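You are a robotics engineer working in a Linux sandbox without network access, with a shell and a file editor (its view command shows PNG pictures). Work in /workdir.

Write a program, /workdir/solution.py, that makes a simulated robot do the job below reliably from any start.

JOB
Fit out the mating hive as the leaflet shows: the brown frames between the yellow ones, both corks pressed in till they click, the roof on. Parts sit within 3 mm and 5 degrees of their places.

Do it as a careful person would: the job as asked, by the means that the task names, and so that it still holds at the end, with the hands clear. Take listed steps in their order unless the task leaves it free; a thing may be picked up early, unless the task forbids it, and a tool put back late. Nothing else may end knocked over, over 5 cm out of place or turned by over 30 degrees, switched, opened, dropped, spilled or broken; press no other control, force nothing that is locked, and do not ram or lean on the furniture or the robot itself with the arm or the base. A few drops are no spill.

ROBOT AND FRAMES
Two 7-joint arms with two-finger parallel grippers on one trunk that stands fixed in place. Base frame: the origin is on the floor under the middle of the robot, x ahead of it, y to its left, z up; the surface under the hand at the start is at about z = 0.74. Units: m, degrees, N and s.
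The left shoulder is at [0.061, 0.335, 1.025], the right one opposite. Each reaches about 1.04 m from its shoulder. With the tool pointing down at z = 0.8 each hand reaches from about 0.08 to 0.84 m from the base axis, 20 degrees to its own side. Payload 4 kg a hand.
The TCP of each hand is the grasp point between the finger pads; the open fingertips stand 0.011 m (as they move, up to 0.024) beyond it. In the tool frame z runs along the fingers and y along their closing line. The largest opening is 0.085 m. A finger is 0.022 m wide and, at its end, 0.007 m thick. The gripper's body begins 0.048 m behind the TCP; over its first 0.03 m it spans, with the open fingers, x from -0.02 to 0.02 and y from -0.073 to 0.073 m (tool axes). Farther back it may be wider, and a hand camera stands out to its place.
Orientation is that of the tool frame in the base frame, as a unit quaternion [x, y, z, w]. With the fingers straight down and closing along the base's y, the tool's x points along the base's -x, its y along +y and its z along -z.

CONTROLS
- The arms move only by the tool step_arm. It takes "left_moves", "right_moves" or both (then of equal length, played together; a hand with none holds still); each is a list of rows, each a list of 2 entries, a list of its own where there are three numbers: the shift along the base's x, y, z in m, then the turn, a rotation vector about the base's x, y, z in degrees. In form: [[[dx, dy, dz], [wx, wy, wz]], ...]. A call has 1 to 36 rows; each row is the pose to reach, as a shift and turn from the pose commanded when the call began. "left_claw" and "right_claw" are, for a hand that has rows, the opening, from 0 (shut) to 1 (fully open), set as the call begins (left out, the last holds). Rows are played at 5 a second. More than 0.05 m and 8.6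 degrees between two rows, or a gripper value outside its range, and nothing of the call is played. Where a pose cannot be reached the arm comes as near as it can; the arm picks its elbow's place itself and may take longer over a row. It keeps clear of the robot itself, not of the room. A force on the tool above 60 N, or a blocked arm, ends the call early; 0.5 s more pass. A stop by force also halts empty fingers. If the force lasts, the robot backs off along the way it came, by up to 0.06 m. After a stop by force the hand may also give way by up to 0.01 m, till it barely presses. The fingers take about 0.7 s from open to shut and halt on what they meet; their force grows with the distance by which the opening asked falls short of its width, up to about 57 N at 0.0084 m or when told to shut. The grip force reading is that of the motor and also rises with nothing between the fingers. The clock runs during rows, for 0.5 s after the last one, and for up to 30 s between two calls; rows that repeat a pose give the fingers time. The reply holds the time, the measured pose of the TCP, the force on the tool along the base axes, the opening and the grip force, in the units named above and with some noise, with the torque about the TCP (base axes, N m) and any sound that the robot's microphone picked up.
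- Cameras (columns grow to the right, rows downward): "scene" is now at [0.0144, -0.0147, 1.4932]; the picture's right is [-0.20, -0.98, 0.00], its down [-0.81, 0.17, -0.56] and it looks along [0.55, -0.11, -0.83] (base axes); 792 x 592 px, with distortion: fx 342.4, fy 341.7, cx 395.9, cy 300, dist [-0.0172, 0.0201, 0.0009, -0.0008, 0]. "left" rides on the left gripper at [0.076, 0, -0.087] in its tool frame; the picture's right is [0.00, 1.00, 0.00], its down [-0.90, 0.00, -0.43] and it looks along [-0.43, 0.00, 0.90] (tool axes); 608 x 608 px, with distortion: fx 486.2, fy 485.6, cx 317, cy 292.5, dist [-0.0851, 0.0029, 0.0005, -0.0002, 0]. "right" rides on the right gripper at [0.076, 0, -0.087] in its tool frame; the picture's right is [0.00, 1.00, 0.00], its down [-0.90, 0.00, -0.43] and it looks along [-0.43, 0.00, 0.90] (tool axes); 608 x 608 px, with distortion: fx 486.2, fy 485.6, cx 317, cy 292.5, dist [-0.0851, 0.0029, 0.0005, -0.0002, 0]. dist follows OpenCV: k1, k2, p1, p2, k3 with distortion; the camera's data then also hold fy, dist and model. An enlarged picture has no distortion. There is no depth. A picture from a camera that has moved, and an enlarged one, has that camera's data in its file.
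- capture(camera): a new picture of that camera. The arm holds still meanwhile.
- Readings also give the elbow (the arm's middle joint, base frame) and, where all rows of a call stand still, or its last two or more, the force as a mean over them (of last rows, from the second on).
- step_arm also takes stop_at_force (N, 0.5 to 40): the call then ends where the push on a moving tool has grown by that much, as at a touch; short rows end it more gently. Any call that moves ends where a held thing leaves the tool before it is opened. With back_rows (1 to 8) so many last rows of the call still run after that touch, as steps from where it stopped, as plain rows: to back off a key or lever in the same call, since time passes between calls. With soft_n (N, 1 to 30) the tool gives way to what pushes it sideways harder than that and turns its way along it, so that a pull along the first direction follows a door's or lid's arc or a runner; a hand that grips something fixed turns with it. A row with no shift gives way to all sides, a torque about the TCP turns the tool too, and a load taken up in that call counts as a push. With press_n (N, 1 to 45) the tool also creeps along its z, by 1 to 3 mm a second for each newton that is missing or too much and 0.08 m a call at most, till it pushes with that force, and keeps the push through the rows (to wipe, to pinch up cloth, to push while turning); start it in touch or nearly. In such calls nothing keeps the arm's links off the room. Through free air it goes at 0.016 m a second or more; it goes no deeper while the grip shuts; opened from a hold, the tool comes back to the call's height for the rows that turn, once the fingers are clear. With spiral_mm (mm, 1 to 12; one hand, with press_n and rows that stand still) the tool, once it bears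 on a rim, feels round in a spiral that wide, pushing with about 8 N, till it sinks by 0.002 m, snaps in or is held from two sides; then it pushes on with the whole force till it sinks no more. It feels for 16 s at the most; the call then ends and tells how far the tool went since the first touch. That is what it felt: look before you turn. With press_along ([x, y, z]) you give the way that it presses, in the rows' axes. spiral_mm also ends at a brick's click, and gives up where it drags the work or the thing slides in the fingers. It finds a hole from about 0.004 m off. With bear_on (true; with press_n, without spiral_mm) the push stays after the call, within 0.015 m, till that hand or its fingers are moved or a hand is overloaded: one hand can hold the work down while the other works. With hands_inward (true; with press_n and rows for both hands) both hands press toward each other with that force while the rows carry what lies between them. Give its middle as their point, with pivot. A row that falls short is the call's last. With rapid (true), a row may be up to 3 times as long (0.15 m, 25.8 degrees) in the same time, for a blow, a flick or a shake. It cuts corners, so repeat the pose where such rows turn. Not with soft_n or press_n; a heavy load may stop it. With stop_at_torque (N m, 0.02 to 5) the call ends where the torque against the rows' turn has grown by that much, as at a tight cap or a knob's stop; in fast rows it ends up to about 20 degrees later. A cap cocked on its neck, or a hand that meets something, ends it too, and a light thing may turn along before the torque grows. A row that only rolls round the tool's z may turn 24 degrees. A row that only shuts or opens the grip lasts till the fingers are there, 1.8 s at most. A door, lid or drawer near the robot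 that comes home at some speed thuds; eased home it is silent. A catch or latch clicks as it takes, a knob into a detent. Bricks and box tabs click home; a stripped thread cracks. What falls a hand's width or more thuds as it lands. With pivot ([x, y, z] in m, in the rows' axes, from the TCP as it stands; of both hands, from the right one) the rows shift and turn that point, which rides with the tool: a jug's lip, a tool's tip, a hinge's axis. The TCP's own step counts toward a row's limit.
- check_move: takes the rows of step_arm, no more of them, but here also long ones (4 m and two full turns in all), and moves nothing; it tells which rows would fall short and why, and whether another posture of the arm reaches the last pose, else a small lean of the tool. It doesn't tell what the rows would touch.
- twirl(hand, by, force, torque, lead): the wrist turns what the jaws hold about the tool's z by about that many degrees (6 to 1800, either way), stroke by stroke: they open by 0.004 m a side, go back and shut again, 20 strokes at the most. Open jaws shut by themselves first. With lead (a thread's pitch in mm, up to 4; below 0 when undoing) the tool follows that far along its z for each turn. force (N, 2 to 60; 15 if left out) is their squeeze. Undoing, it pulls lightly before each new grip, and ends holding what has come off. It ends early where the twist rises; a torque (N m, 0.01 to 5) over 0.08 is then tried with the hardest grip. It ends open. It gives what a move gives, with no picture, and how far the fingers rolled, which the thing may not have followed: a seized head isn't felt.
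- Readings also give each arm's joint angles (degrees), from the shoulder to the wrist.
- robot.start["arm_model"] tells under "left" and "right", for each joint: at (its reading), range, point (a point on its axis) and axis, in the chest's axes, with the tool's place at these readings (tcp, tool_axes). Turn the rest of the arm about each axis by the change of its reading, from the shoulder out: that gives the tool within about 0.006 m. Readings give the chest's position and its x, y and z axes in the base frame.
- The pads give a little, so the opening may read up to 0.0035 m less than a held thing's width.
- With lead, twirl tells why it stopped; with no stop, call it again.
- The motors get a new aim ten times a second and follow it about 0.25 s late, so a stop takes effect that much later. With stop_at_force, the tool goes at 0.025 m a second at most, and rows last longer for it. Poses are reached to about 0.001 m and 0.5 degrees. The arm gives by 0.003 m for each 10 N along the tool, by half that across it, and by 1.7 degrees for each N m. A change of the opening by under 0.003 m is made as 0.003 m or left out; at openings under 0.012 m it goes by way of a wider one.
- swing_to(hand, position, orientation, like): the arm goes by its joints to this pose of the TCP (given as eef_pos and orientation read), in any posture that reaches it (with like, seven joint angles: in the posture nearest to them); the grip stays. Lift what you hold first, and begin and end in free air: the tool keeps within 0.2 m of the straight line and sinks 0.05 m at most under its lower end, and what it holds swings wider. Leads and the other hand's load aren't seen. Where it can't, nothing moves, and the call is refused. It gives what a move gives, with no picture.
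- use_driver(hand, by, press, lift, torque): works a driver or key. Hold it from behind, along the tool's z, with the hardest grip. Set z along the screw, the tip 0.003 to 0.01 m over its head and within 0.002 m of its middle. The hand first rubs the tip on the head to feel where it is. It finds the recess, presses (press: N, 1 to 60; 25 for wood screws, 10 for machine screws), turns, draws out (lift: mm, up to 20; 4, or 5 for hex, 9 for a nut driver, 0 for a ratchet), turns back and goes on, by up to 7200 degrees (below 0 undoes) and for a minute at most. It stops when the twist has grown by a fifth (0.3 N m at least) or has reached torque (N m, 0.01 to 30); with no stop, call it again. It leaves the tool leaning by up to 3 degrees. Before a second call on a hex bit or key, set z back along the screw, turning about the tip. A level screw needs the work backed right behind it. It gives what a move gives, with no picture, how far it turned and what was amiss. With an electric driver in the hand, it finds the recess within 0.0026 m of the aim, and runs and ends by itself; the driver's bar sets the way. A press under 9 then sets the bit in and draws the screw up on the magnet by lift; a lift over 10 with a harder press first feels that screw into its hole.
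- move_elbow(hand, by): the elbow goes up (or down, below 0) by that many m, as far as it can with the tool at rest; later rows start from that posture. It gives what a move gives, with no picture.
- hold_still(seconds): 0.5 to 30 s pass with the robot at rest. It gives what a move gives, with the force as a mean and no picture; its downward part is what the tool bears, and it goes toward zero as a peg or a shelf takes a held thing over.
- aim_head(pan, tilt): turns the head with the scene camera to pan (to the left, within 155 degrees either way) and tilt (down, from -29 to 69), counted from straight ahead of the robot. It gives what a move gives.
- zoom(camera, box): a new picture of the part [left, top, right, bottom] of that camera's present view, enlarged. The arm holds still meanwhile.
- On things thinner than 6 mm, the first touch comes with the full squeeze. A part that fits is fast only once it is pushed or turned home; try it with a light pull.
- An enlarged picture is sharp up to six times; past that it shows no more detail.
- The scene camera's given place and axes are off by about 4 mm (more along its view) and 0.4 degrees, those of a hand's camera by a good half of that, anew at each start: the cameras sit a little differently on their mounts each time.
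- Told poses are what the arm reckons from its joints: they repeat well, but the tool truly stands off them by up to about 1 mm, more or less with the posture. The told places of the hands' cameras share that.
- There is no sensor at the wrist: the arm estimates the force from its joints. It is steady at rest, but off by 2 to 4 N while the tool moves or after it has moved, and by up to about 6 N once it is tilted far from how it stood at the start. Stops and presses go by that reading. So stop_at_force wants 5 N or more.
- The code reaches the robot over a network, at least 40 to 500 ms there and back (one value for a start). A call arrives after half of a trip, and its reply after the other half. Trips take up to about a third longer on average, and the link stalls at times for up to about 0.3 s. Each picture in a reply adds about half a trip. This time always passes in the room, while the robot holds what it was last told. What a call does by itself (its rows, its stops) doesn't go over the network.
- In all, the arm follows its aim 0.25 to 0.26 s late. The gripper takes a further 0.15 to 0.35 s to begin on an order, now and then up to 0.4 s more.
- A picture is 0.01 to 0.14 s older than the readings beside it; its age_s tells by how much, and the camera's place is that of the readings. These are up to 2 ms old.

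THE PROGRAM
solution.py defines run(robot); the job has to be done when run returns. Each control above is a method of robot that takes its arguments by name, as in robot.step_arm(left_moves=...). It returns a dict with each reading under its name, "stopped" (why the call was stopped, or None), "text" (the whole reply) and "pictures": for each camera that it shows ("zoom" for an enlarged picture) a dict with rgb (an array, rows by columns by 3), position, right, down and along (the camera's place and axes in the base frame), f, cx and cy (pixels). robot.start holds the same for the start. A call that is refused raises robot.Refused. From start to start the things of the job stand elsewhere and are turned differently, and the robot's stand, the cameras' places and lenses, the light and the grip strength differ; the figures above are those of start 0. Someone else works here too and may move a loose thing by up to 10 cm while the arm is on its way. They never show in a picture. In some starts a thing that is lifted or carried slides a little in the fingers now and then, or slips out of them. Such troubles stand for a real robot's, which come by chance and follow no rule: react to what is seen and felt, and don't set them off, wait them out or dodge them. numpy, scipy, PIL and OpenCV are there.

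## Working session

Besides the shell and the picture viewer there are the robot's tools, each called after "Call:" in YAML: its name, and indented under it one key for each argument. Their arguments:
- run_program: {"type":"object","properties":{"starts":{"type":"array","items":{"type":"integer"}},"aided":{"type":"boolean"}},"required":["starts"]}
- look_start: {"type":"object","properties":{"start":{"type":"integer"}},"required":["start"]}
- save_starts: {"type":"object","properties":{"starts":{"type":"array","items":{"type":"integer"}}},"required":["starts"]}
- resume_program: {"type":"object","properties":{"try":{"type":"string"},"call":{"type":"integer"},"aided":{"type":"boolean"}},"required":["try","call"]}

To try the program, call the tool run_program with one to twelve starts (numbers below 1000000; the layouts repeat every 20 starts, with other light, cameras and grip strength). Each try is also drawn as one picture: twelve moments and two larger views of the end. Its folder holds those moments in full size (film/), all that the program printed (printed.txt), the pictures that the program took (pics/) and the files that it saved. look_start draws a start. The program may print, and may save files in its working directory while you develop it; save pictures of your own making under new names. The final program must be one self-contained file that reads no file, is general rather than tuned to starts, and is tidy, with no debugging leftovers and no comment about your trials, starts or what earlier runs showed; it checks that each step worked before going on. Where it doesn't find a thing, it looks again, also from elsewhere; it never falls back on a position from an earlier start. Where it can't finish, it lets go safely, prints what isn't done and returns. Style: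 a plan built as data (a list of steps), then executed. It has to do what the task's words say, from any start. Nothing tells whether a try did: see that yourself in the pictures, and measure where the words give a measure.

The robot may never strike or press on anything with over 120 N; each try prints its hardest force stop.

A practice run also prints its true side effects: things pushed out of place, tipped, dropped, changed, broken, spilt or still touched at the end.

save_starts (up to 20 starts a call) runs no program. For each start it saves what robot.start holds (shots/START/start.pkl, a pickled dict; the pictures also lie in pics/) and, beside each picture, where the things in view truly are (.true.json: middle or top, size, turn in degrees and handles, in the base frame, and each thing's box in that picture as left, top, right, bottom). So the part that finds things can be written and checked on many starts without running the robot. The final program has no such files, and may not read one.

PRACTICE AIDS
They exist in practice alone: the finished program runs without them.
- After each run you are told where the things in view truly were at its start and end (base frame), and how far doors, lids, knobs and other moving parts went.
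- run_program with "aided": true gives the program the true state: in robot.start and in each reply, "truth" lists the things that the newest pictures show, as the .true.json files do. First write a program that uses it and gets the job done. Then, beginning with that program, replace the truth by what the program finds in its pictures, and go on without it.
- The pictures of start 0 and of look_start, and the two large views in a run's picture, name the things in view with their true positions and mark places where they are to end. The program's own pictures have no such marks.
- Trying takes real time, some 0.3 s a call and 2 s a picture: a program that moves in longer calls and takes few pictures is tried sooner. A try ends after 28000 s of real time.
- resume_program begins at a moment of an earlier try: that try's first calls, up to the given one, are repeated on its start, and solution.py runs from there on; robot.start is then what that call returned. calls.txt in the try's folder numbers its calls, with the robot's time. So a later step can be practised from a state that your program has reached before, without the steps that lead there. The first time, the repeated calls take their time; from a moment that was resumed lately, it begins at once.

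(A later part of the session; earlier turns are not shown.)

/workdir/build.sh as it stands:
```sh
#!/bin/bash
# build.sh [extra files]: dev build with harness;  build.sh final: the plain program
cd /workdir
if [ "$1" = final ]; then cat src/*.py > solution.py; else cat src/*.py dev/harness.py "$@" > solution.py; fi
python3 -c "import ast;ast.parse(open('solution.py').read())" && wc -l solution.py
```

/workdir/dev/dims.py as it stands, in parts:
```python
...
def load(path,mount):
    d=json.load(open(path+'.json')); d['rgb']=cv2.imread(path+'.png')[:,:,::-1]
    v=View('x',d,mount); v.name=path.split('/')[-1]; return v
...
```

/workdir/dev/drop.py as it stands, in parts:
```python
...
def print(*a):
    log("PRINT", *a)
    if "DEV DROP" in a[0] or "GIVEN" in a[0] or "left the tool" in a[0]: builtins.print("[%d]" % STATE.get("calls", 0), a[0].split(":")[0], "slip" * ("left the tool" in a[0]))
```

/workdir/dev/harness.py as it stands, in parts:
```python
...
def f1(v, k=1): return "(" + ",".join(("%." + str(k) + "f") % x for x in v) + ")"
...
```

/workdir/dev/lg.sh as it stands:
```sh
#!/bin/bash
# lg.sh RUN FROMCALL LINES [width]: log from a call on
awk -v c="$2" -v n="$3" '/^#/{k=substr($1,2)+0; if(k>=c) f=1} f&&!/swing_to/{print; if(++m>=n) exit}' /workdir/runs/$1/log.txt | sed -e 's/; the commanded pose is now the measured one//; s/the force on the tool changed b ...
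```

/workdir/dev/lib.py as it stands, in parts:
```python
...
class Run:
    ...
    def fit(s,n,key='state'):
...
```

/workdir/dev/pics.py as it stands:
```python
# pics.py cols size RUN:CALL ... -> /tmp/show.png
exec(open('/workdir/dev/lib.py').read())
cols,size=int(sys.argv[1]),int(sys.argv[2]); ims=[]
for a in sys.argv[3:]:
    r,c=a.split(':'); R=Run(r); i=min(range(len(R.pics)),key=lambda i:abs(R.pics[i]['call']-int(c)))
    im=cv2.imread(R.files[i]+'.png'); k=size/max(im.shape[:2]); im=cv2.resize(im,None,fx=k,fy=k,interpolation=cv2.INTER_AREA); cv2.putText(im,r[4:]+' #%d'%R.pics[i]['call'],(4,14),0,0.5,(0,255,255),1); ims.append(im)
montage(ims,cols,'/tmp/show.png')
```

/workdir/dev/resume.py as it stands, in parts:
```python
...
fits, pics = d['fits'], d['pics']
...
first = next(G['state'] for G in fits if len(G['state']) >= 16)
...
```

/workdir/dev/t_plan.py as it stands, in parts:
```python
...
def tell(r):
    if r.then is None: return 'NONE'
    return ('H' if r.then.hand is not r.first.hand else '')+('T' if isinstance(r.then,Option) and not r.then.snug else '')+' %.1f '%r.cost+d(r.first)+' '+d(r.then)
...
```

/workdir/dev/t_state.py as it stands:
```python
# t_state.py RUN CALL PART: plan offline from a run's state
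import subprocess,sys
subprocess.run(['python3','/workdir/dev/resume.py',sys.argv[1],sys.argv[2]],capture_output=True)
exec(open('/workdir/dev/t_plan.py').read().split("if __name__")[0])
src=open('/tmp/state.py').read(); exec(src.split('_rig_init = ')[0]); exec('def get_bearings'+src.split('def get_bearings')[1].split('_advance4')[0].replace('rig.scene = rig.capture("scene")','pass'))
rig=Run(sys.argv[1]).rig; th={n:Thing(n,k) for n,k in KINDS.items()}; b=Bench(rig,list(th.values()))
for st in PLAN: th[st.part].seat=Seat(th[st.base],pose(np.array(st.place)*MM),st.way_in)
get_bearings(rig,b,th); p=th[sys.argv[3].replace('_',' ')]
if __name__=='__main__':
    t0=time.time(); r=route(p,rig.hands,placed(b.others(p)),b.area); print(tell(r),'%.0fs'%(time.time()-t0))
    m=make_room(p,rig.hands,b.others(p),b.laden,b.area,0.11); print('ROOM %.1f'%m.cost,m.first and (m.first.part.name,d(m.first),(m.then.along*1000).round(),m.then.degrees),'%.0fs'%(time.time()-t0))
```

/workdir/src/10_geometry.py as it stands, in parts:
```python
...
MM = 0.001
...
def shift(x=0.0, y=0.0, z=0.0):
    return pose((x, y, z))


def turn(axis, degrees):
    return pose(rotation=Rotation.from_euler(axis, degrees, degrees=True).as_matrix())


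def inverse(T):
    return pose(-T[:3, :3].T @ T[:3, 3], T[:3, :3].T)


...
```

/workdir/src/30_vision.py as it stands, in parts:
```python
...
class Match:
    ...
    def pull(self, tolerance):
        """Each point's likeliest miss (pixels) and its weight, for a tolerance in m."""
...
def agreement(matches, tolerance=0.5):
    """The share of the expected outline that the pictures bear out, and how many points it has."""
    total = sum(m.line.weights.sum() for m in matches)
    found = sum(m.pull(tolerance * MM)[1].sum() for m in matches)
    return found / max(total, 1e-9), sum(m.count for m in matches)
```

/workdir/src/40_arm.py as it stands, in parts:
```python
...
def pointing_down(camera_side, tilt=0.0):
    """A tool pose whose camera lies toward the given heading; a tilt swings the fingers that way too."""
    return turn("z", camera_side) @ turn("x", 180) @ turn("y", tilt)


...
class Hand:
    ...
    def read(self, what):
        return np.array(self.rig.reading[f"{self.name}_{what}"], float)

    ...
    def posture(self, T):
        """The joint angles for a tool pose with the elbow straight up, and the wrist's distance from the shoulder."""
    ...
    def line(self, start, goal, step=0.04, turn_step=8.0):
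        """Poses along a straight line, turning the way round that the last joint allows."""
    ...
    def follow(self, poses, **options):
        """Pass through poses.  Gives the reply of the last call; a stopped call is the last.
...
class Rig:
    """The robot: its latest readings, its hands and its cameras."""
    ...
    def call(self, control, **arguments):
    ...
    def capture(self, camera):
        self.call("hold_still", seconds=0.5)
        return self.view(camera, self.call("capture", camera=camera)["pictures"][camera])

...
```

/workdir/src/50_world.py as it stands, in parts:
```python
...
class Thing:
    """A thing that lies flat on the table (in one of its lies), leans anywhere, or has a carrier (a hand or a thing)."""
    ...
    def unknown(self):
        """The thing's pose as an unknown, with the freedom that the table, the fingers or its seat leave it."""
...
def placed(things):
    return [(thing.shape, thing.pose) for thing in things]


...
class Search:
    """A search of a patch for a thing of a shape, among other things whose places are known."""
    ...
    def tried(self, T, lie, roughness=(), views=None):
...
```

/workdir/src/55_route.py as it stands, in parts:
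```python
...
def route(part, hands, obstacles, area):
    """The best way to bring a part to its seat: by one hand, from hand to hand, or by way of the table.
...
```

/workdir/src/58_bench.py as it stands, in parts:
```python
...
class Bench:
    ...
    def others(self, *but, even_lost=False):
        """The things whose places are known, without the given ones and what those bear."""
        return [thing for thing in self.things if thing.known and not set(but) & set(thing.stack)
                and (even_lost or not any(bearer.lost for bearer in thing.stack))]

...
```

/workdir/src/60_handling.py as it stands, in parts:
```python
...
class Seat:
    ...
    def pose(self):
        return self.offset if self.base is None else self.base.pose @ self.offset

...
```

```bash
cd /workdir && cat > /tmp/exp2.py <<'EOF'

def _run(robot):
    class Proxy:
        def __getattr__(s, k): return getattr(robot, k)
    p = Proxy(); r = robot.hold_still(seconds=0.5); p.start = dict(r, pictures=robot.capture(camera="scene")["pictures"])
    rig = Rig(p)
    h = min(rig.hands, key=lambda h: h.read("joint angles")[5])
    def say(w): builtins.print(w, f1(h.read("joint angles"), 0), f1(h.pose[:3, 3], 2), f1(h.read("elbow"), 2))
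    def swing(T):
        try: rig.call("swing_to", hand=h.name, position=T[:3, 3].tolist(), orientation=Rotation.from_matrix(T[:3, :3]).as_quat().tolist(), like=h.posture(T)[0].tolist())
        except Trouble as t: builtins.print("refused")
        h.aim = h.pose
    say("start")
    S = shift(0.68, 0.55 * h.side, 1.12) @ pointing_down(20 * h.side, 62)
    builtins.print("model", f1(h.posture(S)[0], 0))
    rig.call("move_elbow", hand=h.name, by=0.3); say("elbow")
    swing(S); say("direct")
    if h.read("joint angles")[5] < 0:
        h.follow(h.line(h.aim, S)); say("line"); swing(S); say("swing")
    swing(h.home); say("home")
EOF
./build.sh /tmp/exp2.py
```

```text
2562 solution.py
```

Call:
resume_program:
  try: "022_start111"
  call: 102

```text
start 111: the program ran to its end; ended at 286 s after 5 calls; force stops 0; side effects: mh gate is still touched; picture: runs/023_start111/film.png
truly, at the start (base frame, m): mating hive middle [0.427, 0.097, 0.802], turned -89.0 degrees; foundation frame middle [0.533, 0.357, 0.811], turned -100.0 degrees; comb frame middle [0.551, 0.456, 0.811], turned -100.0 degrees; comb frame middle [0.542, 0.407, 0.811], turned -100.0 degrees; foundation frame middle [0.525, 0.308, 0.811], turned -100.0 degrees; queen grid middle [0.517, 0.267, 0.807], turned -100.0 degrees; syrup feeder middle [0.353, 0.568, 0.79], turned -22.0 degrees; feeder float middle [0.278, 0.349, 0.791], turned -41.0 degrees; entrance gate middle [0.277, 0.154, 0.745], turned -125.0 degrees; crown board middle [0.642, -0.149, 0.752], turned -175.0 degrees; hive roof middle [0.314, -0.238, 0.781], turned -95.0 degrees; feed hole cork middle [0.233, 0.07, 0.751], turned -75.0 degrees; feed hole cork middle [0.287, -0.008, 0.751], turned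 -82.0 degrees; frame holder middle [0.535, 0.367, 0.802], turned -100.0 degrees; gate rest middle [0.31, 0.265, 0.753], turned -90.0 degrees; beeswax cake middle [0.82, 0.58, 0.76], turned -90.0 degrees
truly, at the end (base frame, m): mating hive middle [0.427, 0.097, 0.802], turned -89.0 degrees; foundation frame middle [0.533, 0.357, 0.811], turned -100.0 degrees; comb frame middle [0.551, 0.456, 0.811], turned -100.0 degrees; comb frame middle [0.542, 0.407, 0.811], turned -100.0 degrees; foundation frame middle [0.525, 0.308, 0.811], turned -100.0 degrees; queen grid middle [0.517, 0.267, 0.807], turned -100.0 degrees; syrup feeder middle [0.353, 0.568, 0.79], turned -22.0 degrees; feeder float middle [0.278, 0.349, 0.791], turned -41.0 degrees; entrance gate middle [0.45, -0.068, 1.029], turned -180.0 degrees; crown board middle [0.642, -0.149, 0.752], turned -175.0 degrees; hive roof middle [0.314, -0.238, 0.781], turned -95.0 degrees; feed hole cork middle [0.233, 0.07, 0.751], turned -75.0 degrees; feed hole cork middle [0.287, -0.008, 0.751], turned -82.0 degrees
start (-64,9,-37,90,175,-98,175) (0.32,0.44,1.11) (0.08,0.39,1.44)
model (-19,16,0,105,168,4,-169)
elbow (-64,9,-37,90,175,-98,175) (0.32,0.44,1.11) (0.08,0.39,1.44)
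direct (-23,16,-5,105,155,4,-155) (0.68,0.55,1.12) (0.17,0.38,1.43)
home (-36,-1,10,94,0,87,25) (0.28,0.55,1.12) (0.05,0.33,1.45)
```

```bash
cd /workdir && cat > /tmp/t.py <<'EOF'
import pickle,glob,numpy as np
from scipy.spatial.transform import Rotation
P=[]
for f in glob.glob('/workdir/runs/0[12]*/fits.pkl'):
    for p in pickle.load(open(f,'rb'))['pics']:
        r=p['reading']
        for h,s in (('left',1),('right',-1)):
            w=np.array(r[h+'_eef_pos'])-0.309*Rotation.from_quat(r[h+'_orientation']).as_matrix()[:,2]; P.append([w[0],w[1]*s,w[2]])
P=np.array(P)
for y in np.arange(-0.4,0.7,0.1):
    q=P[(P[:,1]>=y)&(P[:,1]<y+0.1)]
    if len(q): print('%.1f'%y,len(q),q[q[:,0].argmin()].round(2))
EOF
python3 /tmp/t.py; cat > /tmp/t2.py <<'EOF'
import sys; sys.argv=['x','022_start110','181','feeder']; __name__='x'
exec(open('/workdir/dev/t_state.py').read())
r=route(p,rig.hands,placed(b.others(p)),b.area); T=r.first.tool; print(tell(r),T[:3,3],T[:3,3]-0.309*T[:3,2], r.first.hand.posture(T))
EOF
python3 /tmp/t2.py | tail -2
```

```text
-0.3 36 [ 0.2  -0.26  1.3 ]
-0.2 499 [ 0.2  -0.17  1.08]
-0.1 929 [ 0.21 -0.02  1.23]
-0.0 1167 [0.12 0.01 1.29]
0.1 1089 [0.18 0.16 1.43]
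0.2 437 [0.2  0.2  1.43]
0.3 431 [0.22 0.32 1.29]
0.4 173 [0.3  0.47 1.31]
0.5 7697 [0.28 0.55 1.43]
0.6 3 [0.36 0.68 1.1 ]
H 4.3 l22:1.3+0.0(-9,-56.7,94) r8:0.0+0.0 [0.49470154 0.18749888 0.80202889] [0.58960344 0.12043843 1.08834606] (array([21.59217319, 51.10231063,  0.        , 78.55573132,  5.35772226, 71.93977053, 12.59959164]), np.float64(0.5730102645364635))
```

```bash
cd /workdir && dev/lg.sh 022_start110 172 22 150 | grep -v " fit"; cat >> /tmp/t2.py <<'EOF'
print(p.pose.round(3))
EOF
python3 /tmp/t2.py | tail -4;  python3 dev/pics.py 2 600 022_start110:177 022_start110:180 2>&1 | tail -3
```

```text
#172 t398 R n22 d(-171.5,-716.9,112.1)  at(280,-550,1120) err(-0.4,-0.1,-0.4) 0.2deg F(0,0,-0) gap0.0 j(-50,-0,-5,93,0,87,25)
   change 1010 marks (415,173,742) (493,239,740)
#177 t405 L n13 d(178.1,-395.5,-12.8)  at(458,155,1107) err(0.3,0.5,0.1) 0.5deg F(2,1,0) gap11.6 j(10,9,-16,87,3,73,-3)
#178 t407 L n1 d(0.0,0.0,0.0) claw=1.0 at(458,155,1107) err(0.2,0.5,0.1) 0.4deg F(2,1,0) gap85.1
   search75 on_table feeder 0.27 (423,172,762) yaw -112 up(1.00,-0.00,-0.00) e(4.8,-2.2,-13.8)/-74.8 2.9s
   search75 on_table feeder 0.27 (423,172,762) yaw -98 up(1.00,-0.00,-0.00) e(4.7,-2.2,-13.8)/-61.1 2.8s
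   search75 at feeder 0.60 (418,174,776) yaw 141 up(0.95,0.01,0.31) e(-0.0,-0.3,0.4)/-1.5 0.1s
#181 t418 L n13 d(-30.7,28.6,-140.2)  at(427,184,967) err(-0.7,0.1,0.0) 0.4deg F(-1,-0,1) gap85.1 j(23,15,-9,106,16,58,-87)
   search76 on_table feeder 0.23 (415,172,762) yaw 37 up(1.00,-0.00,0.00) e(-2.5,-2.3,-13.6)/74.0 3.8s
   search76 at feeder 0.56 (418,174,776) yaw 142 up(0.95,-0.01,-0.30) e(-0.1,-0.2,0.1)/-1.3 0.3s
   search76 anyhow feeder 0.56 (418,174,776) yaw -38 up(-0.95,0.01,-0.30) e(-0.1,-0.2,0.1)/-1.4 40.3s
===== feeder cpu 149
  > take feeder right cost 6.4 (-9, -56.7, 94) tilt 58 strain 1.9 crowd 0.0 drop 0 swivel 0
#184 t453 L n13 d(-147.3,366.4,153.2)  at(281,550,1120) err(0.8,-0.4,0.4) 0.4deg F(1,0,1) gap85.1 j(-15,-2,29,94,1,87,24)
#188 t457 R n1 d(0.0,0.0,0.0) claw=0.19 at(280,-550,1120) err(0.0,0.0,0.0) 0.0deg F(0,2,-1) gap15.8
#189 t466 R n21 d(40.6,725.7,-213.7)  at(318,122,922) err(-2.6,-53.6,15.9) 4.2deg F(2,3,1) gap15.8 j(78,54,-12,69,51,96,-137)
PRINT feeder: the right hand did not get where it should (out of reach)
===== feeder cpu 151
[[-0.241 -0.598  0.765  0.38 ]
 [ 0.192 -0.802 -0.566  0.202]
 [ 0.951  0.01   0.308  0.761]
 [ 0.     0.     0.     1.   ]]
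```

View /tmp/show.png

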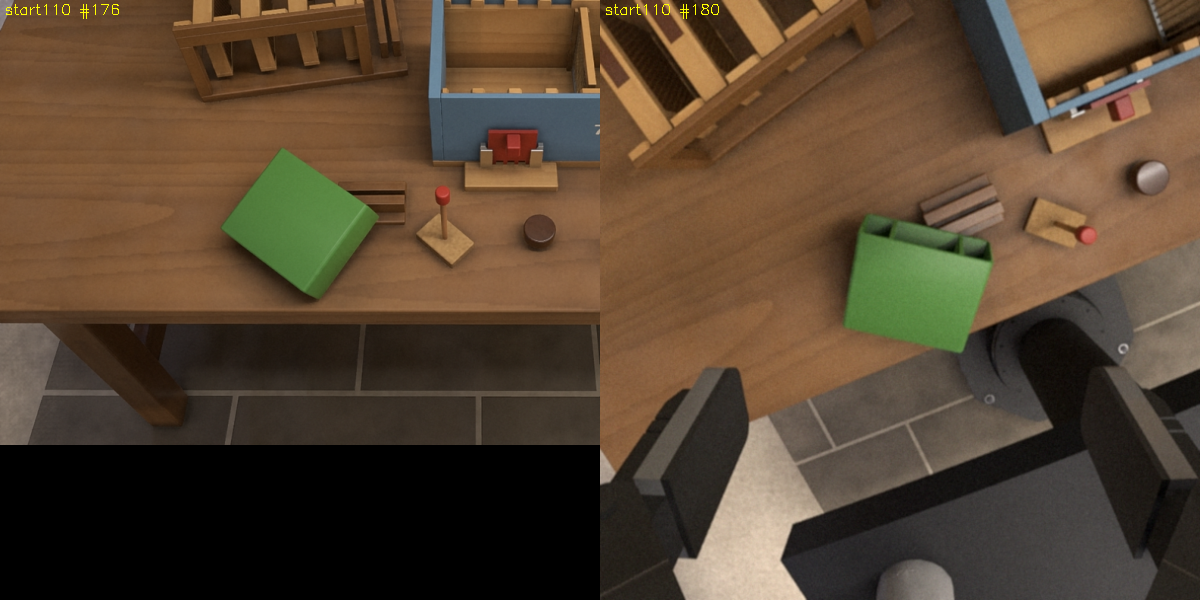

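```bash
cd /workdir && cat > /tmp/t.py <<'EOF'
exec(open('/workdir/dev/lib.py').read())
for run,n,m in (('022_start110',76,75),('020_start116',75,74),('021_start116',7,7)):
    R=Run(run); b,th,V=R.fit(n); t=th[0]; others=b.others(t)
    T=max(R.fits[m]['found'],key=lambda f:f[1])[2]
    S=Search(t,t.shape,V,others,R.fits[n]['patch'],None)
    mid=pose(t.shape.middle)
    for U in (T,T@mid@turn('x',180)@inverse(mid),T@mid@turn('x',90)@inverse(mid),T@mid@turn('x',-90)@inverse(mid)):
        s=S.tried(U,None,(4,)); tr=Thing('',t.kind); tr.offset=s.pose
        M=fit([tr],V,[tr.unknown()],others,(0.7,))
        print(run,'%.3f'%s.score,s.pose[:3,2].round(2),[(m.count,round(agreement([m],1.0)[0],2)) for m in M], 'sum',round(sum(m.pull(1*MM)[1].sum() for m in M)),round(sum(m.line.weights.sum() for m in M)))
EOF
python3 /tmp/t.py 2>&1 | tail -14
```

```text
022_start110 0.542 [ 0.77 -0.57  0.31] [(193, np.float64(0.04)), (176, np.float64(0.08)), (287, np.float64(0.09))] sum 39 544
022_start110 0.556 [-0.77  0.57 -0.3 ] [(193, np.float64(0.01)), (187, np.float64(0.06)), (329, np.float64(0.06))] sum 28 613
022_start110 0.229 [0.61 0.79 0.04] [(240, np.float64(0.01)), (121, np.float64(0.01)), (214, np.float64(0.01))] sum 4 474
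022_start110 0.206 [-0.59 -0.81  0.  ] [(237, np.float64(0.0)), (134, np.float64(0.01)), (268, np.float64(0.01))] sum 4 534
020_start116 0.558 [-0.24  0.93 -0.28] [(226, np.float64(0.02)), (213, np.float64(0.03)), (250, np.float64(0.02))] sum 13 587
020_start116 0.551 [ 0.24 -0.93  0.28] [(207, np.float64(0.03)), (201, np.float64(0.11)), (248, np.float64(0.23))] sum 69 536
020_start116 0.215 [ 0.97  0.25 -0.02] [(169, np.float64(0.01)), (145, np.float64(0.0)), (195, np.float64(0.0))] sum 2 426
020_start116 0.216 [-0.97 -0.26  0.02] [(240, np.float64(0.01)), (171, np.float64(0.01)), (196, np.float64(0.0))] sum 4 495
021_start116 0.407 [ 0.26 -0.93  0.25] [(284, np.float64(0.04)), (38, np.float64(0.0))] sum 9 289
021_start116 0.413 [-0.26  0.93 -0.25] [(284, np.float64(0.0)), (39, np.float64(0.0))] sum 0 291
021_start116 0.511 [-0.97 -0.26  0.01] [(310, np.float64(0.0)), (18, np.float64(0.0))] sum 1 295
021_start116 0.511 [ 0.97  0.26 -0.01] [(310, np.float64(0.01)), (18, np.float64(0.0))] sum 2 295
```

```bash
cd /workdir && wc -l src/*.py dev/*.py | tail -40 && cat build.sh && ls runs | tail -20
```

```text
   317 src/20_models.py
   292 src/30_vision.py
   216 src/35_search.py
   209 src/40_arm.py
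   195 src/50_world.py
   329 src/55_route.py
   227 src/58_bench.py
   331 src/60_handling.py
   108 src/70_plan.py
    50 dev/dataset.py
    79 dev/dims.py
    44 dev/drop.py
     8 dev/ed.py
    34 dev/explib.py
   118 dev/harness.py
    68 dev/lib.py
    33 dev/m_hive.py
    20 dev/m_hive2.py
    43 dev/m_parts.py
    36 dev/m_parts2.py
    51 dev/m_parts3.py
    11 dev/mont.py
     9 dev/name_pics.py
     7 dev/pics.py
    46 dev/resume.py
    12 dev/show.py
    27 dev/survey_run.py
     9 dev/t_change.py
    32 dev/t_drag.py
    21 dev/t_evid.py
    22 dev/t_fallen.py
    26 dev/t_find.py
     8 dev/t_find_show.py
    12 dev/t_map.py
    27 dev/t_plan.py
    15 dev/t_rank.py
    20 dev/t_search.py
    11 dev/t_state.py
    18 dev/tints.py
  3341 total
#!/bin/bash
# build.sh [extra files]: dev build with harness;  build.sh final: the plain program
cd /workdir
if [ "$1" = final ]; then cat src/*.py > solution.py; else cat src/*.py dev/harness.py "$@" > solution.py; fi
python3 -c "import ast;ast.parse(open('solution.py').read())" && wc -l solution.py
018_start3
019_start0
019_start3
019_start6
020_start109
020_start113
020_start114
020_start115
020_start116
020_start117
020_start118
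020_start119
021_start116
022_start100
022_start102
022_start104
022_start107
022_start110
022_start111
023_start111
```

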